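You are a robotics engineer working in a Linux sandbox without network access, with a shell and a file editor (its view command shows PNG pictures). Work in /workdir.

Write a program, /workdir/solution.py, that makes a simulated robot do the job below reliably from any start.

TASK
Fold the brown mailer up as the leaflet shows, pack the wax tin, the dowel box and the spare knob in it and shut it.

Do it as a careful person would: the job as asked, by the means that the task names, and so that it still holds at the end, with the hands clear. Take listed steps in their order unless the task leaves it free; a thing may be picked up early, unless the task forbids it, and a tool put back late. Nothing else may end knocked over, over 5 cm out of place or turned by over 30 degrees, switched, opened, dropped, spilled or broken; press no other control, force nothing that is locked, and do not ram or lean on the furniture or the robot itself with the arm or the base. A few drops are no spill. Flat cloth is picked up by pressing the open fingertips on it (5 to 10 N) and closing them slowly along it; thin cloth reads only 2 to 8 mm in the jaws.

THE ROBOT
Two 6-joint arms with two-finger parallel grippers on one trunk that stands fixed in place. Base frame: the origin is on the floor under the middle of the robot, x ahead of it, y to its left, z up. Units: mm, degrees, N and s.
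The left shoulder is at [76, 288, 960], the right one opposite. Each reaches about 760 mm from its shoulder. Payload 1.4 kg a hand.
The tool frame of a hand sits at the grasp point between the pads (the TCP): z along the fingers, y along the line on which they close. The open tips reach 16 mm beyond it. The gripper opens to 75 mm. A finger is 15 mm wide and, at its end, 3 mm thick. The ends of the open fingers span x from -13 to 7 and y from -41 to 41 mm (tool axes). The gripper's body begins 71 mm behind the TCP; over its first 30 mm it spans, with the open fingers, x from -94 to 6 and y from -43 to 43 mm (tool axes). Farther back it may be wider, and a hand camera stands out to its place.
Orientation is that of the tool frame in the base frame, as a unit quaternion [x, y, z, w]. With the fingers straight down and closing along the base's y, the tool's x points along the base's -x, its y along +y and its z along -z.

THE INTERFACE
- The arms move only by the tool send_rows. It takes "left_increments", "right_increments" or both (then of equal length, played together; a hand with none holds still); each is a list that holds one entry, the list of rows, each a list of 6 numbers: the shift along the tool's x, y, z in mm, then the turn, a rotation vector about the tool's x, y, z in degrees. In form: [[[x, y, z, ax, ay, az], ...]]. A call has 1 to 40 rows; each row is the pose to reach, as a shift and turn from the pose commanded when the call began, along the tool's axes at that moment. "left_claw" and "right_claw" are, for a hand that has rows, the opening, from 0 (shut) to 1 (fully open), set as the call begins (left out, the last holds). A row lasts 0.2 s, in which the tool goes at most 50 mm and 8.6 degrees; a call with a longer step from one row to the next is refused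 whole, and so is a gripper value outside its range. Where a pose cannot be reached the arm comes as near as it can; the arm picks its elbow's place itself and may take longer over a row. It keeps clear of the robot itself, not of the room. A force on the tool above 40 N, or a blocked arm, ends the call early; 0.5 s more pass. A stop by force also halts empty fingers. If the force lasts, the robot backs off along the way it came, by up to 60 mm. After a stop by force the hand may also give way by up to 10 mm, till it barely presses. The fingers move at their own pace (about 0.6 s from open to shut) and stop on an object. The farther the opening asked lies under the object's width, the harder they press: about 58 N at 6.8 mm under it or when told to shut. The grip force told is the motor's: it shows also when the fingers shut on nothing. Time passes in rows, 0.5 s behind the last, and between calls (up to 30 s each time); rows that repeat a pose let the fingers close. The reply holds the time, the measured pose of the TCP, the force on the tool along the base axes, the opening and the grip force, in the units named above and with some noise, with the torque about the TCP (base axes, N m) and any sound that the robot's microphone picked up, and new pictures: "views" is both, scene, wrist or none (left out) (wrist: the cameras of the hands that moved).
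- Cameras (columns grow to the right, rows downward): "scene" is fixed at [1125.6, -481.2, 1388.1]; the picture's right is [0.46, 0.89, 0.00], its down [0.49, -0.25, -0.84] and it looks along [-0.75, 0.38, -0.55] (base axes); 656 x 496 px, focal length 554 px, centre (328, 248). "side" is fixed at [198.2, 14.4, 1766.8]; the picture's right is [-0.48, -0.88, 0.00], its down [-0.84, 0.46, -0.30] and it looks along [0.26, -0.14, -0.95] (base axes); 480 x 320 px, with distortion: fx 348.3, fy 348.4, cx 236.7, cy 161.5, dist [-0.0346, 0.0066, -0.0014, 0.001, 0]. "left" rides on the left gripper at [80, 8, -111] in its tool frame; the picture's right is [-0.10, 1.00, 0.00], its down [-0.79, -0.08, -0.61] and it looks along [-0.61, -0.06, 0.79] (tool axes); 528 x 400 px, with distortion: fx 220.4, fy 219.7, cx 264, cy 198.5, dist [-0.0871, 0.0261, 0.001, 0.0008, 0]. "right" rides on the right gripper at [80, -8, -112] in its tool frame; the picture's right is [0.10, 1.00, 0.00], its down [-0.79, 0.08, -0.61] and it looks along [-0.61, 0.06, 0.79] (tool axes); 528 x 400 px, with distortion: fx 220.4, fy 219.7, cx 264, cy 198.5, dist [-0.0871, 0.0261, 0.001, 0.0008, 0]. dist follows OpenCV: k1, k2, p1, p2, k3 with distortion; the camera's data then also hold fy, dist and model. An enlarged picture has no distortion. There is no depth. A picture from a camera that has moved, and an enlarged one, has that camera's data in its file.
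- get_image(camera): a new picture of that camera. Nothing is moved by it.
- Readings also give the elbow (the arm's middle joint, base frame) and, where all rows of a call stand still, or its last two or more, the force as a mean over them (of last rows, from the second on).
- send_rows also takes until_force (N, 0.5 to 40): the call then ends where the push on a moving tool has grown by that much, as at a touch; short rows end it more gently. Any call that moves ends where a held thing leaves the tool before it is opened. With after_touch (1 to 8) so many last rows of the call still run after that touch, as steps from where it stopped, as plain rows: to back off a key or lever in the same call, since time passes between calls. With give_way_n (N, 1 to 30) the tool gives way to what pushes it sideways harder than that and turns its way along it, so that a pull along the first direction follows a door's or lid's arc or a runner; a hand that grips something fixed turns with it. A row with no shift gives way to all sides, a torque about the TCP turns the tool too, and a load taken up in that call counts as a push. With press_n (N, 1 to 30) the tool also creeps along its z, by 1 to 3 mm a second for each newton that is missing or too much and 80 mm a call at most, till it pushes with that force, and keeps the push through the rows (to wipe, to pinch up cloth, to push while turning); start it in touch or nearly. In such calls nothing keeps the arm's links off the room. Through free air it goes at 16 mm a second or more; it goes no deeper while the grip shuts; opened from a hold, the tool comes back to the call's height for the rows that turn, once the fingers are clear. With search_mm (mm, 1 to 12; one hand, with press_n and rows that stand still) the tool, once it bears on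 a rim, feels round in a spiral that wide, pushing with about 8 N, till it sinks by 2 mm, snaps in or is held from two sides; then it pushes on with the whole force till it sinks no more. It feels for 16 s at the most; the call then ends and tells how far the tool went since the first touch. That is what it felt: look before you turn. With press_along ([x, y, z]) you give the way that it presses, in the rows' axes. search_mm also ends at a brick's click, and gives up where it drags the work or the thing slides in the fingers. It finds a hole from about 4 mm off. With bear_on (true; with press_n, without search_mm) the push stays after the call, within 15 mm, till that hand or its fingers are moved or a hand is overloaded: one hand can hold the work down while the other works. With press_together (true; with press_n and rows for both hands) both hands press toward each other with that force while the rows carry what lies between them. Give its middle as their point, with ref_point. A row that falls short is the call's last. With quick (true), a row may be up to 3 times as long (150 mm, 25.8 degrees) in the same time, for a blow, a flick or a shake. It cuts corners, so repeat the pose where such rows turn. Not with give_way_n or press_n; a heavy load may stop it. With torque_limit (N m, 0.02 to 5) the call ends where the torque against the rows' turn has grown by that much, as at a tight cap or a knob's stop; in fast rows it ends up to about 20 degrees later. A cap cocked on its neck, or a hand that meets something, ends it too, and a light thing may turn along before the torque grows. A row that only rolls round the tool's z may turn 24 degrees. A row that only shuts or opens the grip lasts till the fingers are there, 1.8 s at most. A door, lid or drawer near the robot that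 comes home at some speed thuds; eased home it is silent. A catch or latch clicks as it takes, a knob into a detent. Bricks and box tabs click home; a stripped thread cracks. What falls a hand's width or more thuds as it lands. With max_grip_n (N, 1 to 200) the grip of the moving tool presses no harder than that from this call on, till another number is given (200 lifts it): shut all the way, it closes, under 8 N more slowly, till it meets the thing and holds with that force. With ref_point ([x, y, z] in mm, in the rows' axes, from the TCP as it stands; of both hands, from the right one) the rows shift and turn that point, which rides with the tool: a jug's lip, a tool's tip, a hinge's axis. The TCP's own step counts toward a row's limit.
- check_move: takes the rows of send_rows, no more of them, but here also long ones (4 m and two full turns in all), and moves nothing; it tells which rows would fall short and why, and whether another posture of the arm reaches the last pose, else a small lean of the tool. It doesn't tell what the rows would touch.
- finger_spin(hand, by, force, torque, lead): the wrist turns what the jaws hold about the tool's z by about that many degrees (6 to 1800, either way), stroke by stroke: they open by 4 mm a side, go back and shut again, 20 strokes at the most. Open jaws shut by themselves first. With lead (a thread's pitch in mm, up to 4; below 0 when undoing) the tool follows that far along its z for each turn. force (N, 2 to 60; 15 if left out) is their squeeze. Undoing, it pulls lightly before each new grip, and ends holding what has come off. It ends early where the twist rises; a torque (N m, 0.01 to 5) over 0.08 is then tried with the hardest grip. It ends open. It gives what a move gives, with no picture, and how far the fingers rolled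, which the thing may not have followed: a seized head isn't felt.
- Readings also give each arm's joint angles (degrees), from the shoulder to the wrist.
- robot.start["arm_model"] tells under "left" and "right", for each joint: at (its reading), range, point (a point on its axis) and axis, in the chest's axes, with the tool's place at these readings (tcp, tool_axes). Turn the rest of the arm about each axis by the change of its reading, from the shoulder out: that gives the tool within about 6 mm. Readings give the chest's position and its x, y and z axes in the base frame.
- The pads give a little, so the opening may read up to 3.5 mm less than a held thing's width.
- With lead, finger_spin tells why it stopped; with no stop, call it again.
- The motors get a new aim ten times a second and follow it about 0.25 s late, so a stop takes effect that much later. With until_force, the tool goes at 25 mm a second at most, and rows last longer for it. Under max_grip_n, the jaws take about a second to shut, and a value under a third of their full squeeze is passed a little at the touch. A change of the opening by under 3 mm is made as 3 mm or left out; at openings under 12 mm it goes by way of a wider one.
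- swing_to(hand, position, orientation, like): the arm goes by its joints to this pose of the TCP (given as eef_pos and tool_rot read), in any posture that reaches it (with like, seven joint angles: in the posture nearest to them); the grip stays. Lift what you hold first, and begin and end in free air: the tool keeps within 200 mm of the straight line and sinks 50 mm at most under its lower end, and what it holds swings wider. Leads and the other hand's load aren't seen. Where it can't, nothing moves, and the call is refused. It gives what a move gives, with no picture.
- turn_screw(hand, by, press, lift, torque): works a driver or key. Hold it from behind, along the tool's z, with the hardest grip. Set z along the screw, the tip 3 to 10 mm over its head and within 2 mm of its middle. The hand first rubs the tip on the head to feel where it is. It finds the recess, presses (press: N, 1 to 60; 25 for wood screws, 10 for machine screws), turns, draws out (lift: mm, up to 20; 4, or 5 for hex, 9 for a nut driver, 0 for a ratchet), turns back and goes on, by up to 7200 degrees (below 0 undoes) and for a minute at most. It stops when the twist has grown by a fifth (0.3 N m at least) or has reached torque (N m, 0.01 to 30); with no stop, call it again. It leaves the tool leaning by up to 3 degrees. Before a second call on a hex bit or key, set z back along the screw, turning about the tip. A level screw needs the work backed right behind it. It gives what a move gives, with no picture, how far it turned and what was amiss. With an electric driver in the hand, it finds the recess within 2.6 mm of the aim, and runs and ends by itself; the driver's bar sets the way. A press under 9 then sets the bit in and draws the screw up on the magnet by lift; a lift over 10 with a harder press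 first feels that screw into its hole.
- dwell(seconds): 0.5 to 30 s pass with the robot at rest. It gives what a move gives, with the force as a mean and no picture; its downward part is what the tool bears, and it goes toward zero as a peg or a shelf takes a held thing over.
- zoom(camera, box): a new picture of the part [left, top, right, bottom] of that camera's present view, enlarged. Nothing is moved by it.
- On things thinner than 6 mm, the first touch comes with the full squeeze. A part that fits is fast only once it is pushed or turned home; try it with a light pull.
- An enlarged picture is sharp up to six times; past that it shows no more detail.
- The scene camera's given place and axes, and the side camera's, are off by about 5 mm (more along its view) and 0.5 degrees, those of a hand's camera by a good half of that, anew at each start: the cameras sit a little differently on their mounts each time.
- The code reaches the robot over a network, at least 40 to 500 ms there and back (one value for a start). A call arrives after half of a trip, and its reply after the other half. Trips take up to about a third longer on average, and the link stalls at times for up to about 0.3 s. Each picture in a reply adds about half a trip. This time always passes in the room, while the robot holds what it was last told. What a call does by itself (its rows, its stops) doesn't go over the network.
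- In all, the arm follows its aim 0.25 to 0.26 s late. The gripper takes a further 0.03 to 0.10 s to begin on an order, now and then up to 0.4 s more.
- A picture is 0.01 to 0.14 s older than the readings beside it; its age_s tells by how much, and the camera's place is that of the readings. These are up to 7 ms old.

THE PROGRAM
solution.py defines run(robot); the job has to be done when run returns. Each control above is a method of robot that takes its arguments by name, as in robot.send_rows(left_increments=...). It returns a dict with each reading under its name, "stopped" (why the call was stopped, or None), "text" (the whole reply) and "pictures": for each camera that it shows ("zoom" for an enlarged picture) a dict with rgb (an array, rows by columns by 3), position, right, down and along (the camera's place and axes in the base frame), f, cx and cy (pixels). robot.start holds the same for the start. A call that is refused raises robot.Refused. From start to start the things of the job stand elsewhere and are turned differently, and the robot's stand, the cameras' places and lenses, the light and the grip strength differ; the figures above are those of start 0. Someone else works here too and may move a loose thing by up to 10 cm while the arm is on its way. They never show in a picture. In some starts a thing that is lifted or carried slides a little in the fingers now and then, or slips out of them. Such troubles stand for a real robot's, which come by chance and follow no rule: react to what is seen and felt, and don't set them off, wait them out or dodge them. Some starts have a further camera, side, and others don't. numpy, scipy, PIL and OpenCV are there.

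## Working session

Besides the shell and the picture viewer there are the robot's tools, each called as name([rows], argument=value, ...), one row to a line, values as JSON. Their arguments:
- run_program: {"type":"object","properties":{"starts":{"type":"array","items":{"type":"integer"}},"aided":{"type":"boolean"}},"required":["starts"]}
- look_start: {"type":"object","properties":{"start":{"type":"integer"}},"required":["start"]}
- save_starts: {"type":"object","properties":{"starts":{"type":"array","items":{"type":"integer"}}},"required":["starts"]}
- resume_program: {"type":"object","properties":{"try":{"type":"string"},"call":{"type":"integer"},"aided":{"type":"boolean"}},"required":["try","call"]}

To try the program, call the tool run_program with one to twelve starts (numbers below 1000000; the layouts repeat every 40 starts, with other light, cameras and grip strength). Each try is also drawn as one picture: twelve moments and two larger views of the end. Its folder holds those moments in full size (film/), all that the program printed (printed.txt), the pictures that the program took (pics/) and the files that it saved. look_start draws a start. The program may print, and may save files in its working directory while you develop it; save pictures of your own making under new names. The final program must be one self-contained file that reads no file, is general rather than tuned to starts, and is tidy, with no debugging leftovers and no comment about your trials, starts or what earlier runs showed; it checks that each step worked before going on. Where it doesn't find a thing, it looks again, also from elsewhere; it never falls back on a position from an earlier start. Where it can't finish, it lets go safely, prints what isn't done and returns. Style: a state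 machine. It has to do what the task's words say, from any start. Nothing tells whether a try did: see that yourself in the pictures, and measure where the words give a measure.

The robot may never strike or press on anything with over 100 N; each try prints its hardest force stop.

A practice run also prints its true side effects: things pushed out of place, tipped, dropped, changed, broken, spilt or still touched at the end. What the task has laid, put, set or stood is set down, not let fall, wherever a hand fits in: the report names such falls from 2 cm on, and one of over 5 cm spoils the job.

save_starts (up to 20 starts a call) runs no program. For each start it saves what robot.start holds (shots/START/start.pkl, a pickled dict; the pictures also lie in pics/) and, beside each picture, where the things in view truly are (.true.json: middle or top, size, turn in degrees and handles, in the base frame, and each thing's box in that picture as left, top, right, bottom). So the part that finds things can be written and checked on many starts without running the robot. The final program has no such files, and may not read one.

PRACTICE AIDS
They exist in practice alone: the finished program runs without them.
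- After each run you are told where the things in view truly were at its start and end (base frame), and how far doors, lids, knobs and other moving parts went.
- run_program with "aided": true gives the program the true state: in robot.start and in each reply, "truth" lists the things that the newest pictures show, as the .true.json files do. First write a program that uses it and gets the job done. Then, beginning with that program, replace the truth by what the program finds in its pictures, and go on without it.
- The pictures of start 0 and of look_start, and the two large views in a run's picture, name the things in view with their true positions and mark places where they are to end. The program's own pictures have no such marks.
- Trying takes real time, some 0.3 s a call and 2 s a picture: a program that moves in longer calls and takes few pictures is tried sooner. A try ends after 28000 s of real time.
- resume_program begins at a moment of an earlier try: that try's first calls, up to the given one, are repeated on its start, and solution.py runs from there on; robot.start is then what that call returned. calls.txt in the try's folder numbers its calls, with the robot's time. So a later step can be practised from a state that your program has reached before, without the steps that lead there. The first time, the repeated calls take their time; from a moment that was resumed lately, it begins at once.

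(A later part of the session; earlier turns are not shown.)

```bash
cd /workdir; cat src/20_sight.py src/24_things.py src/26_eyes.py
```

```text
# ------------------------------------------------------------------ pictures

CARD_TINT = .17  # by how much the card is browner than the table
GREY_TINT = -.12  # what is less brown than this is neither card nor table


def grid(*ranges):
    """All combinations of the values in these ranges, one in each row."""
    return np.stack(np.meshgrid(*ranges, indexing='ij'), -1).reshape(-1, len(ranges))


def around(middle, reach, step):
    count = int(np.ceil(reach / step))
    return middle + step * np.arange(-count, count + 1)


def ramp(values, zero, one):
    return np.clip((values - zero) / (one - zero), 0, 1)


def sample(image, pixels, outside=0.):
    """The image's values at these pixels."""
    flat = pixels.reshape(-1, 2).astype(np.float32)
    rows = np.concatenate([flat, np.zeros((-len(flat) % 1024, 2), np.float32)]).reshape(-1, 1024, 2)
    values = cv2.remap(image, rows, None, cv2.INTER_LINEAR, borderValue=outside)
    return values.ravel()[:len(flat)].reshape(pixels.shape[:-1])


class Sight:
    """An undistorted picture, whose colours are told as logarithms against the table's."""

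    def __init__(self, camera, picture, table_tint=None):
        self.camera, self.position = camera, vec(*picture['position'])
        self.axes = Rotation.from_matrix(np.array([picture[axis] for axis in ('right', 'down', 'along')]).T).as_matrix()
        self.lens = np.array([[picture['f'], 0, picture['cx'] - .5],
                              [0, picture.get('fy', picture['f']), picture['cy'] - .5], [0, 0, 1]])
        rgb = cv2.undistort(np.ascontiguousarray(picture['rgb']), self.lens, vec(*picture.get('dist', [0] * 5)))
        red, green, blue = cv2.split(np.log(cv2.GaussianBlur(rgb.astype(np.float32), (0, 0), .8) + 4))
        light, red, yellow = (red + green + blue) / 3, red - green, green - blue
        tint = 1.5 * red + .5 * yellow
        self.table_tint = self.commonest_tint(tint, light) if table_tint is None else table_tint
        table = (abs(tint - self.table_tint) < .04) & (light > 3.8)
        self.light, self.red, self.yellow = (
            image - (float(np.median(image[table])) if table.any() else 0.) for image in (light, red, yellow))
        self.tint = tint - float(self.table_tint)
        self.card = np.where(self.tint > GREY_TINT, 2 * ramp(self.tint, .04, .13) - 1, np.float32(0))

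    def commonest_tint(self, tint, light):
        """The table's tint: that which, a little browner than grey, covers most of the table along with the card's."""
        pixels = self.project(grid(np.arange(320, 660, 6), np.arange(-500, 500, 6), [TABLE]))
        tints = sample(tint, pixels)[sample(light, pixels) > 3.8]
        grey = np.percentile(cv2.blur(tint, (9, 9)), 10)
        levels = grey + np.arange(.15, .31, .005)[:, None]
        count = lambda level: np.exp(-((tints - level) / .025) ** 2).sum(1)
        return levels[np.argmax(count(levels) + .7 * count(levels + CARD_TINT)), 0]

    def nudge(self, by):
        self.position, self.axes = self.position + by[:3], spin(by[3:]) @ self.axes

    def project(self, points):
        rays = (points - self.position) @ (self.axes @ self.lens.T)
        return rays[..., :2] / np.maximum(rays[..., 2:], 1e-3)

    def rays(self, pixels):
        """The lines of sight through these pixels, each 1 mm deep."""
        return np.c_[pixels, np.ones(len(pixels))] @ (self.axes @ np.linalg.inv(self.lens)).T


def sweep(evidence, xs, ys, yaws):
    """The best of these places for a thing, and its score there.

    Each piece of evidence is a sight, an image of it, points of the thing and their weights.
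    """
    shifts, best = grid(xs, ys, [TABLE]).astype(np.float32), (-np.inf, None)
    for yaw in yaws:
        turn, scores = spin(yaw * Z), np.zeros(len(shifts))
        for sight, image, points, weights in evidence:
            matrix = sight.axes @ sight.lens.T
            rays = (((shifts - sight.position) @ matrix).astype(np.float32)[:, None]
                    + (points @ turn.T @ matrix).astype(np.float32))
            scores += sample(image, rays[..., :2] / np.maximum(rays[..., 2:], 1e-3)) @ weights
        if scores.max() > best[0]:
            best = scores.max(), Place(*shifts[np.argmax(scores), :2], yaw)
    return best[1], best[0]


# ------------------------------------------------------------------ seeing the other things

TIN, DOWELS, KNOB = 'wax tin', 'dowel box', 'spare knob'


def patch(inside, outside, height):
    """Points and weights that score 1 where a colour fills the inside and is missing from the outside."""
    points = np.concatenate([inside, outside])
    return (np.c_[points, np.full(len(points), height)],
            np.r_[np.full(len(inside), 1 / len(inside)), np.full(len(outside), -1 / len(outside))])


def rings(*radii):
    return [(radius * cos(angle), radius * sin(angle)) for radius in radii for angle in range(0, 360, 30)]


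def whiteness(sight):
    return ramp(-sight.tint, .05, .15) * ramp(sight.light, -.2, .3)


def marks(name, sight):
    """The colours that a thing shows in this sight, and where it shows them."""
    if name == TIN:
        return [(sight, ramp(-sight.red, .14, .3), *patch(rings(15, 20), rings(26, 31), 20))]
    if name == KNOB:
        reddish = ramp(sight.red - .5 * sight.yellow, .08, .2)
        return [(sight, reddish / 2, *patch(rings(5, 10, 15), rings(19, 24, 29), height)) for height in (7, 19)]
    lengthwise = np.linspace(-27, 27, 7)
    stripe, stripe_rim = grid(lengthwise, (12, 16)), np.r_[grid(lengthwise, (5, 23)), grid((-37, -33, 33, 37), (12, 16))]
    label, label_rim = grid(lengthwise, (-16, -5, 6)), np.r_[grid(lengthwise, (-23, 14)), grid((-34, 34), (-14, -5, 4))]
    return [(sight, ramp(-sight.yellow - sight.red, .3, .52), *patch(stripe, stripe_rim, 20)),
            (sight, whiteness(sight) / 2, *patch(label, label_rim, 20))]


def find_thing(name, sights, near=None, reach=130):
    """The thing's place, on the whole table or near a point, or None."""
    evidence = [mark for sight in sights for mark in marks(name, sight)]
    xs, ys = ((np.arange(170, 800, 7), np.arange(-600, 600, 7)) if near is None else
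              (around(near[0], reach, 5), around(near[1], reach, 5)))
    place, _ = sweep(evidence, xs, ys, range(0, 360, 20) if name == DOWELS else [0])
    for reach, step in ((10, 2.5), (3, .75)):
        yaws = around(place.yaw, 2 * reach, 2 * step) if name == DOWELS else [0]
        place, score = sweep(evidence, around(place.origin[0], reach, step), around(place.origin[1], reach, step), yaws)
    return place if score > .45 else None


def bare_table(sight):
    """1 where the sight shows the table, and -1 where it shows the floor or something else as grey."""
    return ((abs(sight.tint) < .08) & (sight.light > -.7)).astype(np.float32) - (sight.tint < GREY_TINT)


def find_edge(sights):
    """The x of the table's near edge."""
    ys = np.arange(-480, 481, 20)
    points, weights = patch(grid((4, 12, 24), ys), grid((-4, -12, -24), ys), 0)
    evidence = [(sight, bare_table(sight), points, weights) for sight in sights]
    return sweep(evidence, np.arange(120, 400, 2), [0], [0])[0].origin[0]


def on_leaflet(across, up):
    """Points on the leaflet, a white A3 card that leans back by 30 degrees."""
    return grid(across, up) @ vec((0, 1, 0), (sin(30), 0, cos(30)))


def find_leaflet(sights):
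    """Points that cover the leaflet, which is told by its foot on the table; none if it isn't seen."""
    across = np.linspace(-195, 195, 11)
    face = on_leaflet(across, (6, 16, 40, 120))
    table = np.r_[grid((-22, -8), across, [0]), grid((0, 15), (-235, -222, 222, 235), [0])]
    points = np.r_[face, table]
    signs = np.r_[np.ones(len(face)), -np.ones(len(table))] / len(points)
    evidence = [(sight, whiteness(sight) - bare_table(sight).clip(0), points, signs) for sight in sights]
    place, _ = sweep(evidence, np.arange(450, 950, 12), np.arange(-300, 300, 30), range(-25, 26, 5))
    x, y, _ = place.origin
    place, score = sweep(evidence, around(x, 15, 3), around(y, 40, 8), around(place.yaw, 6, 1.5))
    cover = on_leaflet(np.linspace(-215, 215, 19), np.linspace(0, 300, 13))
    return place.origin + cover @ place.axes.T if score > .4 else np.zeros((0, 3))


# ------------------------------------------------------------------ the cameras and their calibration

ARM_DOUBT = np.r_[[2] * 6, 4, 4, 4, 2, 2, 2, [1] * 6, 3, 3, 3, .4, .4, .4]  # as Arm.errors
STAND_DOUBT = np.r_[[1e-3] * 18, 5, 5, 9, .5, .5, .5]
ROUGH_SLACK = vec(10, 10, 10, 3, 3, 3)
SCATTER = vec(.4, .4, .4, .07, .07, .07)  # what is left of a camera's error when all of these are known

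# A camera's place as it is given, and the hand that carries it.
Mount = namedtuple('Mount', 'camera position axes tcp tool sensitivity')
# A camera's place in the blank's frame as a picture shows it, and the root of the information on that.
Fix = namedtuple('Fix', 'mount position axes weight')


def leaning(camera, lean, sideways=0):
    """The hand leaned toward its camera; its jaws are level unless it also leans sideways."""
    return spin(camera * Z) @ spin(lean * Y) @ spin(sideways * X) @ upright(0)


def viewpoint(target, distance, axes):
    """The aim from which a hand's camera sees the target past the fingers."""
    return Aim(target - axes @ (distance * vec(-sin(16), 0, cos(16)) + vec(80, 0, -127)), axes)


class Eyes:
    """Takes the pictures, and learns from the flat blank where the cameras and the hands truly are."""

    def __init__(self, rig):
        self.rig, self.tints = rig, {}
        self.stands = [camera for camera in rig.robot.start['pictures'] if camera not in HANDS]
        self.errors = {camera: np.zeros(24) for camera in self.stands}
        self.errors.update({hand: arm.errors for hand, arm in rig.arms.items()})

    def true_pose(self, mount):
        errors = self.errors[mount.camera]
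        error = mount.sensitivity @ errors[:18]
        twist = spin(error[3:])
        return (mount.tcp + error[:3] + twist @ (mount.position - mount.tcp + mount.tool @ errors[18:21]),
                twist @ spin(mount.tool @ errors[21:]) @ mount.axes)

    def develop(self, camera, picture):
        sight = Sight(camera, picture, self.tints.get(camera))
        self.tints[camera] = sight.table_tint
        carrier = ((*self.rig.read_pose(camera), self.rig.arms[camera].sensitivity(self.rig.joints(camera)))
                   if camera in HANDS else (sight.position, sight.axes, np.zeros((6, 18))))
        sight.mount = Mount(camera, sight.position, sight.axes, *carrier)
        sight.position, sight.axes = self.true_pose(sight.mount)
        return sight

    def take(self, camera):
        return self.develop(camera, self.rig.call('get_image', camera=camera)['pictures'][camera])

    def take_close(self, camera, points):
        """An enlarged picture of these points and their surroundings, or a whole one if they fill it."""
        lens = self.rig.robot.start['pictures'][camera]
        position, axes = lens['position'], np.array([lens['right'], lens['down'], lens['along']]).T
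        if camera in HANDS:
            tcp, tool = self.rig.pose(camera)
            first = self.rig.read_pose(camera, self.rig.robot.start)
            position, axes = tcp + tool @ first[1].T @ (position - first[0]), tool @ first[1].T @ axes
        rays = (points - position) @ axes
        pixels = lens['f'] * rays[:, :2] / np.maximum(rays[:, 2:], 1) + (lens['cx'], lens['cy'])
        margin, size = 55 * lens['f'] / np.median(rays[:, 2]), vec(*lens['rgb'].shape[1::-1])
        low, high = np.clip(pixels.min(0) - margin, 0, size), np.clip(pixels.max(0) + margin, 0, size)
        if (high - low).min() < 30 or ((high - low) / size).max() > .85:
            return self.take(camera)
        reply = self.rig.call('zoom', camera=camera, box=[int(edge) for edge in (*low, *high)])
        return self.develop(camera, reply['pictures']['zoom'])

    @staticmethod
    def fix(blank, sight, turn):
        """Where the sight's camera is, told by the blank's outline; None if that isn't clear."""
        blank = copy.deepcopy(blank)
        if turn:
            aim_roughly(blank, sight, turn)
        information = fit(blank, [sight], doubt(.01, .01), ROUGH_SLACK, (20, 12, 8, 5, 3, 2, 2))[-6:, -6:]
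        votes, _ = agreement(blank, [sight])
        if len(votes) < 50 or votes.mean() < .5:
            return None
        scatter = np.linalg.inv(information + 1e-6 * np.eye(6)) + np.diag(SCATTER ** 2)
        return Fix(sight.mount, blank.box.local(sight.position), blank.box.axes.T @ sight.axes,
                   np.linalg.inv(np.linalg.cholesky(scatter)))

    def adjust(self, blank, fixes):
        """Finds the errors, and the blank's place, that explain the fixes. Returns how far off each stays."""
        cameras = list(self.errors)
        prior = np.concatenate([[1e-4] * 3] + [(ARM_DOUBT if camera in HANDS else STAND_DOUBT) ** -2.
                                               for camera in cameras])
        for turn in range(6):
            known = np.concatenate([np.zeros(3), *self.errors.values()])
            information, pull, misses = np.diag(prior), -prior * known, []
            for fix in fixes:
                mount, box = fix.mount, blank.box
                position, axes = self.true_pose(mount)
                miss = fix.weight @ np.r_[box.at(*fix.position) - position, turn_of(box.axes @ fix.axes @ axes.T)]
                lever, slopes = np.eye(6), np.zeros((6, len(prior)))
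                lever[:3, 3:] = -skew(position - mount.tcp) * RAD
                slopes[:2, :2], slopes[:, 2] = -np.eye(2), -np.r_[np.cross(Z, position - box.origin) * RAD, Z]
                first = 3 + 24 * cameras.index(mount.camera)
                slopes[:, first:first + 24] = np.c_[lever @ mount.sensitivity, block_diag(mount.tool, mount.tool)]
                slopes = fix.weight @ slopes
                misses.append(np.linalg.norm(miss))
                trust = 1 / (1 + (misses[-1] / 4) ** 2) if turn > 1 else 1
                information += trust * slopes.T @ slopes
                pull += trust * slopes.T @ miss
            step = np.linalg.solve(information, pull)
            blank.state[:3] += step[:3]
            for errors, change in zip(self.errors.values(), step[3:].reshape(-1, 24)):
                errors += change
        return np.array(misses)


def tour(rig, hand, target, count=17):
    """Views of the target from postures of the arm that are as unlike each other as can be, in a handy order."""
    aims, postures = [], []
    for camera, lean, sideways, distance in grid(np.arange(55, 200, 18), (-10, 8, 26, 42), (-24, 0, 24), (235, 330)):
        aim = viewpoint(target, distance, leaning(camera * OUTWARD[hand], lean, sideways))
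        (q,), margin = rig.postures(hand, [aim])
        middles, radii = rig.arms[hand].balls(q, OPEN)
        if (margin > 14 and (middles[:, 2] - radii).min() > TABLE + 45
                and rig.room(hand, q, OPEN, rig.obstacles).min() > 40):
            aims.append(aim)
            postures.append(q)
    apart = cdist(postures, postures)
    chosen = [int(np.argmin(cdist([rig.joints(hand)], postures)))]
    while len(chosen) < min(count, len(aims)):
        chosen.append(int(np.argmax(apart[chosen].min(0))))
    order = [chosen.pop(0)]
    while chosen:
        order.append(chosen.pop(np.argmin(apart[order[-1], chosen])))
    return [aims[k] for k in order]
```

```bash
cd /workdir; cat dev/aid.py; cat dev/exp.py; cat dev/mk.sh dev/l.sh dev/r.sh; cat dev/dry.py; cat dev/sol.py dev/h2.py dev/th.py
```

```text
# ================= dev overlay
import sys, pickle, os, time
np.set_printoptions(precision=1, suppress=True, linewidth=220)
LOG = open('log.txt', 'w')
_print = print
def log(*a): _print(*a, file=LOG, flush=True)
def print(*a): _print(*a); log('>>', *a)
NAMES={FRONT:'front wall',BACK:'back wall',LID:'lid',TUCK:'tuck flap'}
for _n,_s in (('right',1),('left',-1)):
    for _k,_v in ((FRONT_EAR,'front ear'),(BACK_EAR,'back ear'),(WING,'lid wing'),(OUTER,'outer wall'),(TOP,'wall top'),(INNER,'inner wall')): NAMES[_k,_s]=_n+' '+_v
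SH={k:''.join(w[0] for w in v.split()) if ' ' in v else v for k,v in NAMES.items()}
class Dev:
    fine = 1.5; chunk = 4; focus = lambda job: job.mailer.points(); n = 0; truth = {}; said = {}; film = ''; verbose = True; job = None; t0 = time.time(); looks = 0; pics = []; override = True; stop = None; offset = None; shown = {}
_call, _play = Rig.call, Rig.play
def take(r):
    for t in r.get('truth') or []: Dev.truth[t['name'].replace('brown mailer ', '')] = dict(t, n=Dev.n)
def call(s, control, **k):
    r = _call(s, control, **k); Dev.n += 1; take(r)
    if control == 'send_rows':
        x = [l[:110] for l in r['text'].split('\n') if l and not l.startswith(('left_', 'right_', 'chest', 'clock', 'left joints', 'right joints', 'stops so', 'stopped'))]
        if x or r['stopped']: log('   text', Dev.n, (r['stopped'] or '')[:150], *x)
    return r
def changes():
    m = Dev.truth.get('brown mailer'); out = '%d,%d,%d' % (*m['centre'][:2], m['yaw']) if m else ''
    for k, n in NAMES.items():
        t = Dev.truth.get(n)
        if t and abs(t['now']-Dev.said.get(n, 0)) > Dev.fine: out += ' %s=%.1f' % (SH[k], t['now']); Dev.said[n] = t['now']
    return out
def shoot(s):
    for c in Dev.film.split():
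        take = Dev.job.eyes.develop; Dev.job.eyes.develop = lambda c, p: cv2.imwrite('f%d_%s.jpg' % (Dev.n, c), p['rgb'][..., ::-1])
        try: Dev.job.eyes.take_close(c, Dev.focus(Dev.job))
        finally: del Dev.job.eyes.develop
def play(s, rows, o):
    f = sys._getframe(1); last = ''; all_rows = rows
    while f.f_code.co_name in ('move', 'go', 'grip', 'insist', 'shift', 'swing', 'swing_apart', 'park', 'press_down', 'lift_off', 'back_off', 'let_go', 'take_front'): last = f.f_code.co_name; f = f.f_back
    tag = '%s.%s' % (f.f_code.co_name[:10], last)
    if Dev.film and len(rows) > Dev.chunk and last not in ('swing', 'park', 'swing_apart') and o.get('max_grip_n') is None:
        for k in range(0, len(rows), Dev.chunk):
            _play(s, rows[k:k + Dev.chunk], o)
            if k + Dev.chunk < len(rows):
                shoot(s); log('  .', Dev.n, ' ', *['%s w%.0f %s F%s' % (h[0], s.width(h), Dev.job.mailer.box.local(s.here(h, s.goal[h].point).at).round().astype(int), s.force(h).round().astype(int)) for h in rows[0]], changes())
        rows = []; hands = [h for h in HANDS if h + '_increments' in o]
    else: hands = list(rows[0])
    try: rows and _play(s, rows, o)
    finally:
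        for h in hands: dump('moves', (Dev.n, tag, h, s.joints(h), s.read_pose(h), s.sent[h], s.goal[h].force, [r[h] for r in all_rows[-6:]], s.force(h), h in s.adrift))
        if last not in ('swing', 'park', 'swing_apart'):
            shoot(s)
            log('  .', Dev.n, tag, *['%s w%.0f e%s F%s' % (h[0], s.width(h), (s.here(h, s.goal[h].point).at-s.goal[h].at).round().astype(int), s.force(h).round().astype(int)) for h in hands], changes() if Dev.film else '')
Rig.call, Rig.play = call, play
def pack_sight(s):
    return dict(camera=s.camera, picture={k: (cv2.imencode('.png', v)[1] if k == 'rgb' else v) for k, v in s.picture.items()}, tint=s.table_tint, pose=s.first, mount=tuple(s.mount))
_develop = Eyes.develop
def develop(self, camera, picture):
    s = _develop(self, camera, picture); s.picture = picture; s.first = (s.position, s.axes); s.n = Dev.n
    if not Dev.job.edge: dump('cal', dict(sight=pack_sight(s), truth=Dev.truth))
    return s
Eyes.develop = develop
def dump(name, x):
    with open(name + '.pkl', 'ab') as f: pickle.dump(x, f)
_accept = Job.accept
def accept(job, mailer, reach):
    before, unsure, t0 = mailer.state.copy(), dict(job.unsure), time.time(); global track
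    _track = track; got = []
    def tr(*a): got.append(_track(*a)); return got[0]
    track = tr
    try: ok = _accept(job, mailer, reach)
    finally: track = _track
    first = min(s.n for s in job.sights); Dev.looks += 1
    fresh = {n: t for n, t in Dev.truth.items() if t['n'] >= first}
    dump('looks', dict(k=Dev.looks, n=Dev.n, before=before, unsure=unsure, reach=reach, after=mailer.state.copy(), truth=Dev.truth, fresh=list(fresh), sights=[pack_sight(s) for s in job.sights], offset=Dev.offset))
    out = 'LOOK %d n%d t%d q%.2f %.0f,%.0f,%.1f' % (Dev.looks, Dev.n, job.rig.reading['clock'], got[0], *mailer.state[:3])
    if 'brown mailer' in fresh:
        t = fresh['brown mailer']; true = vec(*t['centre'][:2], t['yaw']); d = mailer.state[:3] - true; d[2] = wrap(d[2])
        if Dev.offset is None and ok: Dev.offset = d.copy(); out += ' offset%s' % d
        d = d - (Dev.offset if Dev.offset is not None else 0); out += ' d%s' % d
        if Dev.override and (np.abs(d).max() > 7 or not ok) and not t.get('tilt'): mailer.state[:3] -= d; out += ' POSE!'
    for k, n in NAMES.items():
        if n in fresh:
            now = fresh[n]['now']; e = mailer[k] - now
            if abs(e) > 4 or abs(now - Dev.shown.get(k, 0)) > 3: out += ' %s=%.0f%+.0f' % (SH[k], now, e); Dev.shown[k] = now
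            if Dev.override and (abs(e) > 9 or not ok): mailer[k] = now; out += '!'
        elif k in unsure or abs(mailer[k] - Dev.shown.get(k, 0)) > 3: out += ' %s~%.0f' % (SH[k], mailer[k]); Dev.shown[k] = mailer[k]
    if Dev.override and 'brown mailer' in fresh and not fresh['brown mailer'].get('tilt'): job.mailer, job.unsure, ok = mailer, {}, True; job.note_obstacles()
    log(out, '(%.0fs)' % (time.time() - t0)); return ok
Job.accept = accept
_find_thing = find_thing
def find_thing(name, sights, *a):
    p = _find_thing(name, sights, *a); t = Dev.truth.get(name)
    dump('things', dict(name=name, args=a, truth=t, sights=[pack_sight(s) for s in sights]))
    log('  thing', name, len(sights), p and '%.0f,%.0f,%.0f' % (*p.origin[:2], p.yaw), *([p.origin[:2] - t['centre'][:2] - (Dev.offset[:2] if Dev.offset is not None else 0), 'yaw%.0f' % wrap(p.yaw - t['yaw']) if name == DOWELS else ''] if p and t else [t and t['centre']])); return p
find_thing.__name__ = 'find_thing'
STATES = 'survey calibrate clear align pry raise_front raise_back turn square_front ears sides pack wings tuck shut'.split()
def snapshot(job):
    r = job.rig
    return dict(sent=r.sent, goal={h: tuple(g) for h, g in r.goal.items()}, reading={k: v for k, v in r.reading.items() if k not in ('pictures', 'text', 'truth')}, errors=job.eyes.errors, tints=job.eyes.tints, state=job.mailer.state, edge=job.edge, leaflet=job.leaflet, things={n: (*p.origin[:2], p.yaw) for n, p in job.things.items()}, packed=job.packed, clicks=job.clicks, unsure=job.unsure, tries=job.tries, dev=(Dev.truth, Dev.offset, Dev.looks, Dev.shown))
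def wrap_state(name):
    f = getattr(Job, name)
    def g(job):
        if Dev.stop and name in Dev.stop.split(): dump('state', (Dev.n, name, snapshot(job))); raise Stuck('go on (dev stop at %s %d)' % (name, Dev.n))
        if getattr(Dev, 'last', None) != Dev.n: dump('state', (Dev.n, name, snapshot(job))); Dev.last = Dev.n
        n = Dev.n
        try: return f(job)
        finally:
            if Dev.n > n: log('STATE %s %d..%d t%d real%d' % (name, n, Dev.n, job.rig.reading['clock'], time.time() - Dev.t0))
            if name == 'calibrate' and job.edge:
                m = job.eyes.adjust(job.mailer, job.fixes); log('cal edge', job.edge, Counter(f.mount.camera for f in job.fixes), 'miss', np.percentile(m, (50, 90, 100)))
    g.__name__ = name; setattr(Job, name, g)
for _n in STATES:
    if hasattr(Job, _n): wrap_state(_n)
def begin(robot):
    take(robot.start); Dev.job = Job(robot); return Dev.job
def resume(robot, run, n):
    with open(f'/workdir/runs/{run}/state.pkl', 'rb') as f:
        while True:
            k, name, x = pickle.load(f)
            if k == n: break
    first = pickle.load(open(f'/workdir/runs/{run}/start.pkl', 'rb')); now = dict(robot.start); robot.start.update(first); Dev.n = n
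    pickle.dump(first, open('start.pkl', 'wb'))
    job = Dev.job = Job(robot); r = job.rig; r.reading = x['reading']; r.sent, r.goal = x['sent'], {h: Aim(*g) for h, g in x['goal'].items()}
    for c, e in x['errors'].items(): job.eyes.errors[c][:] = e
    job.eyes.tints, job.mailer.state, job.edge, job.packed, job.unsure, job.tries = x['tints'], x['state'], x['edge'], x['packed'], x['unsure'], x['tries']
    job.clicks = x.get('clicks', Counter(x.get('clicked', ()))); r.adrift = set(); job.leaflet = x['leaflet']; job.things = {k: Place(*p) for k, p in x['things'].items()}; Dev.truth, Dev.offset, Dev.looks, Dev.shown = x['dev']; job.note_obstacles()
    job.survey = getattr(job, name); return job
def guard(f):
    def g(robot):
        if robot.start.get('clock', 1) == 0: pickle.dump(dict(robot.start), open('start.pkl', 'wb'))
        try: f(robot)
        except Exception as e:
            import traceback; log(''.join('%s:%d ' % (t.name, t.lineno) for t in traceback.extract_tb(e.__traceback__)), repr(e))
        log('END n%d t%d real%d' % (Dev.n, Dev.job.rig.reading['clock'], time.time() - Dev.t0))
    return g
def filmed(name, film='side', chunk=40):
    f = globals()[name]
    def g(*a, **k):
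        old = Dev.film, Dev.chunk; Dev.film, Dev.chunk = film if film in Dev.job.eyes.stands or ' ' in film else 'scene', chunk
        try: return f(*a, **k)
        finally: Dev.film, Dev.chunk = old
    globals()[name] = g
def run(robot):
    Dev.override = False
    begin(robot).run()
cd /workdir; (cat src/*.py dev/aid.py dev/exp.py; echo "run=guard(run)") > solution.py; mkdir -p dev/old; cp dev/exp.py dev/old/exp_$(ls -d runs/* | sort -V | tail -1 | cut -c6-8)_next.py
# usage: l.sh N [all]  - the log of the N newest runs
for d in $(ls -d /workdir/runs/* | sort -V | tail -${1:-1}); do echo "## $(basename $d)"; if [ -z "$2" ]; then grep -v '^  \.' $d/log.txt; else cat $d/log.txt; fi | cut -c1-210; done
# usage: r.sh RUN from to - the move lines of a run between two calls
awk -v a=$2 -v b=$3 '$1=="." && $2>=a && $2<=b {$1="";print} $1=="text" && $2>=a && $2<=b' /workdir/runs/$1/log.txt | cut -c1-190
"""Kinematic dry run of the state machine: reach, arm-arm, beam, leaflet and table clearance."""
import sol, sys, collections
from sol import *
from v4 import EDGE
LEAF=pickle.load(open("/workdir/dev/leaf.pkl","rb")); LEAF[33]=(696,-150,0)
LIM=5
class Refused(Exception): pass
class Fake:
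    Refused=Refused
    def __init__(s,n,rng):
        s.start=dict(start(n)); s.rng=rng; s.edge=EDGE[n%40]; s.t=0; s.worst={}; s.r={k:v for k,v in s.start.items() if k not in ('pictures','arm_model')}
        s.arms={h:Arm(s.start['arm_model'][h],vec(*s.start['chest position'])) for h in HANDS}; s.held={}
        s.cmd={h:(vec(*s.r[h+'_eef_pos']),Rotation.from_quat(s.r[h+'_tool_rot']).as_matrix()) for h in HANDS}; s.q={h:vec(*s.r[h+'_joint angles'])[JOINTS]*RAD for h in HANDS}
    def note(s,kind,v,lim):
        f=sys._getframe(1); names=[]
        while f: names.append(f.f_code.co_name); f=f.f_back
        names=[n for n in names if n not in ('note','send_rows','call','play','move','go','<module>','run','one','<lambda>','grip','shift')]
        key=(kind,'<'.join(names[:3]))
        if v<lim: s.worst[key]=min(s.worst.get(key,999),v)
        return names
    def balls(s,h):
        a=s.job.rig.arms[h]; q2=s.q[h]
        m,r=a.balls(q2,s.r[h+'_gripper_width']); p=a.forward(q2)[3]
        return np.r_[m,np.linspace(p[1],p[2],5)[1:-1]],np.r_[r,[38]*3]
    def send_rows(s,**k):
        hands=[h for h in HANDS if h+'_increments' in k]; base=dict(s.cmd); n=len(k[hands[0]+'_increments'][0]); assert n<=40
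        for h in hands:
            if h+'_claw' in k: s.r[h+'_gripper_width']=max(75*k[h+'_claw'],s.held.get(h,0))
        for i in range(n):
            for h in hands:
                row=vec(*k[h+'_increments'][0][i]); new=base[h][0]+base[h][1]@row[:3],base[h][1]@spin(row[3:])
                assert np.linalg.norm(new[0]-s.cmd[h][0])<50.01 and np.linalg.norm(turn_of(new[1].T@s.cmd[h][1]))<8.61
                s.cmd[h]=new; q,m=s.arms[h].inverse(*new,s.q[h]); m=s.arms[h].margin(q) if m else -99; s.note('jump',-np.abs(q-s.q[h]).max()/RAD,-35); s.q[h]=q; L=s.arms[h].limits; names=s.note('limit %s j%d'%(h,np.argmin(np.minimum(q-L[:,0],L[:,1]-q))),m,LIM)
            B={h:s.balls(h) for h in HANDS}
            s.note('arms',(cdist(B[LEFT][0],B[RIGHT][0])-B[LEFT][1][:,None]-B[RIGHT][1]).min(),8)
            for h in hands:
                m,r=B[h]; d=(np.linalg.norm(m-np.clip(m,*BEAM),axis=1)-r)[:-3]; s.note('beam %s b%d'%(h,d.argmin()),d.min(),5)
                s.note('table',(m[6:,2]-r[6:]).min()-TABLE,-25*('push_front_up' in names))
                s.note('leaflet',(cdist(m,s.job.leaflet).min(1)-r).min(),12)
                if 'swing' in names or 'swing_apart' in names:
                    ob=s.job.rig.obstacles
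                    if len(ob): s.note('things',(cdist(m,ob).min(1)-r).min(),0)
        s.t+=.2*n+.7
        for h in hands:
            s.r[h+'_eef_pos'],s.r[h+'_tool_rot']=s.cmd[h][0],Rotation.from_matrix(s.cmd[h][1]).as_quat(); j=np.zeros(7); j[JOINTS]=s.q[h]/RAD; s.r[h+'_joint angles']=j
        return dict(s.r,stopped=None,text='heard: click, click')
    def swing_to(s,**k): return dict(s.r,stopped=None,text='')
    def dwell(s,seconds): s.t+=seconds; return dict(s.r,stopped=None,text='')
class FEyes:
    stands=[]
    def take(s,c): return None
class Dry(Job):
    def survey(j):
        j.edge=j.rig.robot.edge; j.note_obstacles()
        for h in HANDS:
            j.rig.park(OTHER[h])
            for aim in tour(j.rig,h,j.mailer.box.at(*HUB))+[lookout(h)]: j.rig.swing(h,aim,OPEN,hold=2)
        j.rig.swing_apart({h:lookout(h) for h in HANDS}); return j.clear
    def glance(j,hands,reach=35):
        rng=j.rig.robot.rng
        for c,(_,l,_) in j.unsure.items(): j.mailer[c]=max(l,min(j.mailer[c],20)+8) if c==FRONT and l<15 else l+rng.uniform(-3,3)
        if len(hands)>1: j.mailer.state[:3]+=rng.normal(0,1,3)*(vec(8,8,2) if j.mailer[BACK]<45 or abs(j.mailer[FRONT]-42)<5 else vec(2,2,.7))
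        for c in j.unsure:
            if c[0]==OUTER and rng.random()<.3: j.mailer[c]=51; j.mailer[TOP,c[1]]=35; j.mailer[INNER,c[1]]=70
        j.unsure={}; j.note_obstacles(); return True
def one(n,skip=False):
    rng=np.random.default_rng(n); rb=Fake(n%40,rng); j=rb.job=Dry(rb); j.eyes=FEyes(); T=things(n%40); P={k:Place(*T[k]['centre'][:2],T[k]['yaw'] if k==DOWELS else 0) for k in BERTHS}
    b=T['brown mailer']; j.mailer.box=Place(*b['centre'][:2],b['yaw'])
    for h in HANDS: j.rig.arms[h].errors[:]=rng.normal(0,1,24)*ARM_DOUBT*.6; j.rig.settle(h)
    lf=Place(*LEAF[n%40]); j.leaflet=lf.origin+on_leaflet(np.linspace(-215,215,19),np.linspace(0,300,13))@lf.axes.T
    last=[None]; out=[]
    def ft(name,sights,near=None,reach=0): last[0]=name; return P[name]
    def pu(rig,at,g): rb.held[g.hand]=g.across-1; last.append((g.camera,P[last[0]].yaw,last[0])); _pu(rig,at,g)
    def sd(rig,at,g): c,y,nm=last[-1]; _sd(rig,at,g); rb.held[g.hand]=0; P[nm]=Place(*at[:2],y+g.camera-c if nm==DOWELS else 0)
    sol.find_thing,sol.pick_up,sol.set_down=ft,pu,sd; sol.print=lambda s: out.append(s)
    class S:
        def project(s,p): return p
    sol.bare_table=lambda s:None; sol.sample=lambda im,p,o=0:(p[:,0]>rb.edge)*1.; j.eyes.take=lambda c:S()
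    if skip: j.edge=rb.edge; j.survey=j.clear; j.note_obstacles()
    if skip=='late':
        j.survey=j.square_front; j.mailer.box=Place(FOLDING.origin[0]+rng.uniform(-15,15),rng.uniform(-15,15),-90+rng.uniform(-6,6)); j.mailer[FRONT]=42; j.mailer[BACK]=71
        P.update({TIN:Place(430,440,0),KNOB:Place(430,-440,0),DOWELS:Place(520,-420,200)}); j.things=dict(P); j.note_obstacles()
    j.run(); return rb,j,out
_pu,_sd=sol.pick_up,sol.set_down
def job(a):
    rb,j,out=one(*a); return a[0],rb.t,rb.worst,out,{k:v for k,v in j.tries.items() if v>1}
if __name__=='__main__':
    from multiprocessing import Pool
    W=collections.defaultdict(list)
    for n,t,worst,out,tries in Pool(2).imap(job,[(n,sys.argv[2] if len(sys.argv)>2 else '') for n in eval(sys.argv[1])]):
        c=collections.Counter(re.sub(r'\[.*','',o) for o in out if not o.startswith('The mailer is f'))
        if c or tries.get('turn the blank',0)>5: print(n,'e%d t%d'%(EDGE[n%40],t),tries,dict(c),[o for o in out if '[' in o][:1])
        for k,v in worst.items(): W[k].append((round(v),n))
    for k,v in sorted(W.items()): print(*k,len(v),sorted(v)[:3])
# loads src/*.py into this module, plus drawing helpers
import glob,sys,os,pickle,json,time
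os.environ['OMP_NUM_THREADS']=os.environ['OPENBLAS_NUM_THREADS']='1'
sys.path.insert(0,'/workdir/dev')
for _f in sorted(glob.glob('/workdir/src/*.py')): exec(compile(open(_f).read(),_f,'exec'))
from mont import mont
from lay import things
np.set_printoptions(precision=1,suppress=True,linewidth=220)
def picture_of(s):
    l=s.light+4.5; r,y=s.red+.09,s.yellow+.2; g=l-(r-y)/3
    return np.clip(np.exp(np.dstack([g-y,g,g+r]))*1.3,0,255).astype(np.uint8)
def draw(m,s,crop=True,size=400,reach=2.5):
    im=picture_of(s); e=m.edges(s,m.frames()); P=s.project(m.points()); H,W=im.shape[:2]
    lo,hi=(np.clip(P.min(0)-15,0,(W-50,H-50)).astype(int),np.clip(P.max(0)+15,50,(W,H)).astype(int)) if crop else (np.zeros(2,int),np.array([W,H]))
    k=min(size/(hi[0]-lo[0]),size*.8/(hi[1]-lo[1])); im=cv2.resize(im[lo[1]:hi[1],lo[0]:hi[0]],None,fx=k,fy=k,interpolation=cv2.INTER_CUBIC)
    if len(e.owners):
        o,c,h=trace(s,e,reach)
        for p,ci,hi_,b in zip((e.pixels+.5-lo)*k-.5,c,h,e.bare): cv2.circle(im,tuple((p*8).round().astype(int)),8,(255,80,0) if hi_ else ((0,255,0) if b else (255,255,0)) if ci>.4 else (0,0,255) if b else (255,0,255),-1,cv2.LINE_AA,3)
    return im
def start(s): return pickle.load(open(f'/workdir/shots/{s}/start.pkl','rb'))
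NAMES={FRONT:'front wall',BACK:'back wall',LID:'lid',TUCK:'tuck flap'}
for _n,_s in (('right',1),('left',-1)):
    for _k,_v in ((FRONT_EAR,'front ear'),(BACK_EAR,'back ear'),(WING,'lid wing'),(OUTER,'outer wall'),(TOP,'wall top'),(INNER,'inner wall')): NAMES[_k,_s]=_n+' '+_v
SH={k:''.join(w[0] for w in v.split()) if ' ' in v else v for k,v in NAMES.items()}
def true_mailer(T):
    m=Mailer(); t=T['brown mailer']; m.box=Place(*t['centre'][:2],t['yaw'])
    for k,n in NAMES.items():
        if n in T: m[k]=T[n]['now']
    return m
def diff(m,t,tol=3):
    d=m.state[:3]-t.state[:3]; d[2]=wrap(d[2])
    return '%s '%d+' '.join('%s%.0f%+.0f'%(SH[k],t[k],m[k]-t[k]) for k in NAMES if abs(m[k]-t[k])>tol)
from sol import *
def loadall(f):
    out=[]
    with open(f,'rb') as h:
        while True:
            try: out.append(pickle.load(h))
            except EOFError: return out
def sight_of(d):
    p=dict(d['picture']); p['rgb']=cv2.imdecode(p['rgb'],1); s=Sight(d['camera'],p,d['tint']); s.position,s.axes=d['pose']; s.rgb=cv2.undistort(p['rgb'],s.lens,vec(*p.get('dist',[0]*5))); return s
if __name__=='__main__':
    L=loadall('/workdir/runs/060_start3/cal.pkl'); T=L[-1]['truth']; m=true_mailer({'brown mailer':T['brown mailer']}); m.state[:2]-=(7,0)
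    acc={1:[],-1:[]}
    for d in L[8:]:
        s=sight_of(d['sight']); mm=copy.deepcopy(m); aim_roughly(mm,s,3); fit(mm,[s],doubt(.01,.01),ROUGH_SLACK,(20,12,8,5,3,2,2))
        for side in (1,-1):
            P=grid(np.arange(-60,60,.2),side*np.arange(80,220,.2),[1.6])[:,[1,0,2]]; px=s.project(m.box.origin+P@m.box.axes.T)
            if (px>0).all() and (px<s.tint.shape[::-1]).all():
                dist=np.linalg.norm(m.box.at(side*150,0)-s.position)/s.lens[0,0]
                acc[side].append((dist,cv2.remap(s.rgb,px.reshape(600,700,2).astype(np.float32),None,cv2.INTER_CUBIC).astype(float)))
    A=sorted(acc[1]+acc[-1],key=lambda a:a[0])[:24]; im=np.median([a[1]/a[1].mean() for a in A],0); im=np.clip(im*130,0,255).astype(np.uint8)[...,::-1].copy()
    for x in (90.9,95.7,149.8,154.6,207.7): cv2.line(im,(int((x-80)*5),0),(int((x-80)*5),25),(0,0,255))
    cv2.imwrite('/tmp/m.png',im); print(len(A),A[0][0],A[-1][0])
import sys; from h2 import *
run=sys.argv[1]; L=loadall(f'/workdir/runs/{run}/things.pkl'); ims=[]
for k in eval(sys.argv[2]):
    x=L[k]; print(k,x['name'],x['truth'] and (x['truth']['centre'],x['truth']['yaw'],x['truth'].get('tilt')),len(x['sights']))
    for p in x['sights']:
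        s=sight_of(p); rgb=cv2.undistort(cv2.imdecode(p['picture']['rgb'],1), s.lens, vec(*p['picture'].get('dist',[0]*5)))
        c=vec(*x['truth']['centre']); u,v=s.project(c[None])[0]; r=s.lens[0,0]*70/np.linalg.norm(c-s.position)
        ims.append(cv2.resize(cv2.getRectSubPix(rgb,(int(2*r),int(2*r)),(float(u),float(v))),(240,240),interpolation=cv2.INTER_CUBIC)[...,::-1])
while len(ims)%5: ims.append(np.zeros((240,240,3),np.uint8))
cv2.imwrite('/tmp/th.png',np.vstack([np.hstack(ims[i:i+5]) for i in range(0,len(ims),5)]))
```

```bash
cd /workdir; sh dev/r.sh 084_start68 208 228; grep -n "LOOK" runs/084_start68/log.txt | tail -4; sed -n 215,225p runs/084_start68/calls.txt | cut -c1-400; cat dev/lay.py
```

```text
 209 raise_back.take_front l w55 e[ 0 -1 -1] F[-2 0 0]
 210 raise_back.take_front l w55 e[0 0 0] F[-1 1 1]
 211 raise_back.take_front l w2 e[-4 1 1] F[0 0 2]
 212 raise_back.take_front l w2 e[0 0 1] F[ 2 0 13]
 213 carry.go l w2 e[-2 0 0] F[-2 1 -1]
 214 fold_back.press_down r w0 e[ 0 -2 0] F[0 0 1]
 215 fold_back.press_down r w0 e[-2 -1 1] F[-1 -3 19]
 216 fold_back.go l w2 e[-5 0 -2] F[-1 -2 12]
 217 fold_back.insist l w2 e[-5 0 -3] F[-3 2 9]
 218 fold_back.go l w2 e[-5 0 -1] F[-3 2 11]
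 219 fold_back.insist l w2 e[-3 1 0] F[-4 2 12]
 220 fold_back.go l w2 e[-3 1 -1] F[-3 2 11]
   text 221  right hand out of reach, approached as far as the arm can: row 2 (row 2: the arm would meet the other arm; sho
 221 fold_back.go r w0 e[0 0 0] F[-6 -8 18]
 222 release.grip r w18 e[7 2 4] F[-2 -3 12]
 223 release.shift r w18 e[ -8 -10 -14] F[ 0 0 -2]
 224 release.grip l w19 e[ 4 -3 -6] F[ 0 -1 0]
 225 release.shift l w19 e[ 4 -1 -7] F[1 0 0]
115:LOOK 8 n235 t372 q-0.66 345,51,105.0 d[ 32.7 -40.9   0.1] fw=17+83 bw~1 (3s)
116:LOOK 9 n241 t377 q-0.55 258,84,-89.8 d[-54.6  -7.9 165.3] fw=17-10 bw=57+28 tf~-3 llw~4 (4s)
117:LOOK 10 n247 t390 q-0.16 337,95,104.7 d[24.2  3.8 -0.2] fw=17+63 bw=57-58 llw=0+3 (4s)
118:LOOK 11 n253 t405 q0.05 337,97,105.0 d[24.1  5.7  0.2] fw=17+78 bw~-2 llw~4 (4s)
215 352.4 s send_rows
216 354.8 s send_rows
217 355.8 s send_rows
218 356.6 s send_rows
219 357.6 s send_rows
220 358.4 s send_rows
221 359.5 s send_rows
222 360.8 s send_rows
223 362.0 s send_rows
224 363.2 s send_rows
225 364.4 s send_rows
import json,glob,pickle,numpy as np
def things(s):
    T={}
    for f in sorted(glob.glob(f'/workdir/shots/{s}/pics/000_*.true.json')):
        for t in json.load(open(f))['things']: T.setdefault(t['name'],t)
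    return T
if __name__=='__main__':
    for s in range(40):
        T=things(s); f=lambda n:'%4d %4d %4d'%(*T[n]['centre'][:2],T[n].get('yaw',0)) if n in T else '   ?    ?    ?'
        st=pickle.load(open(f'shots/{s}/start.pkl','rb'))
        print('%2d'%s,'|',f('brown mailer'),'|',f('wax tin')[:9],'|',f('dowel box'),'|',f('spare knob')[:9],'|',np.array(st['left_eef_pos']).astype(int),np.array(st['right_eef_pos']).astype(int),st['pictures']['scene']['position'].astype(int))
    print({k for s in range(40) for k in things(s)})
    print(things(0)['wax tin'],things(0)['brown mailer'],things(0)['brown mailer lid']); print(st['pictures']['left'].keys(),st['pictures']['scene'].keys())
```

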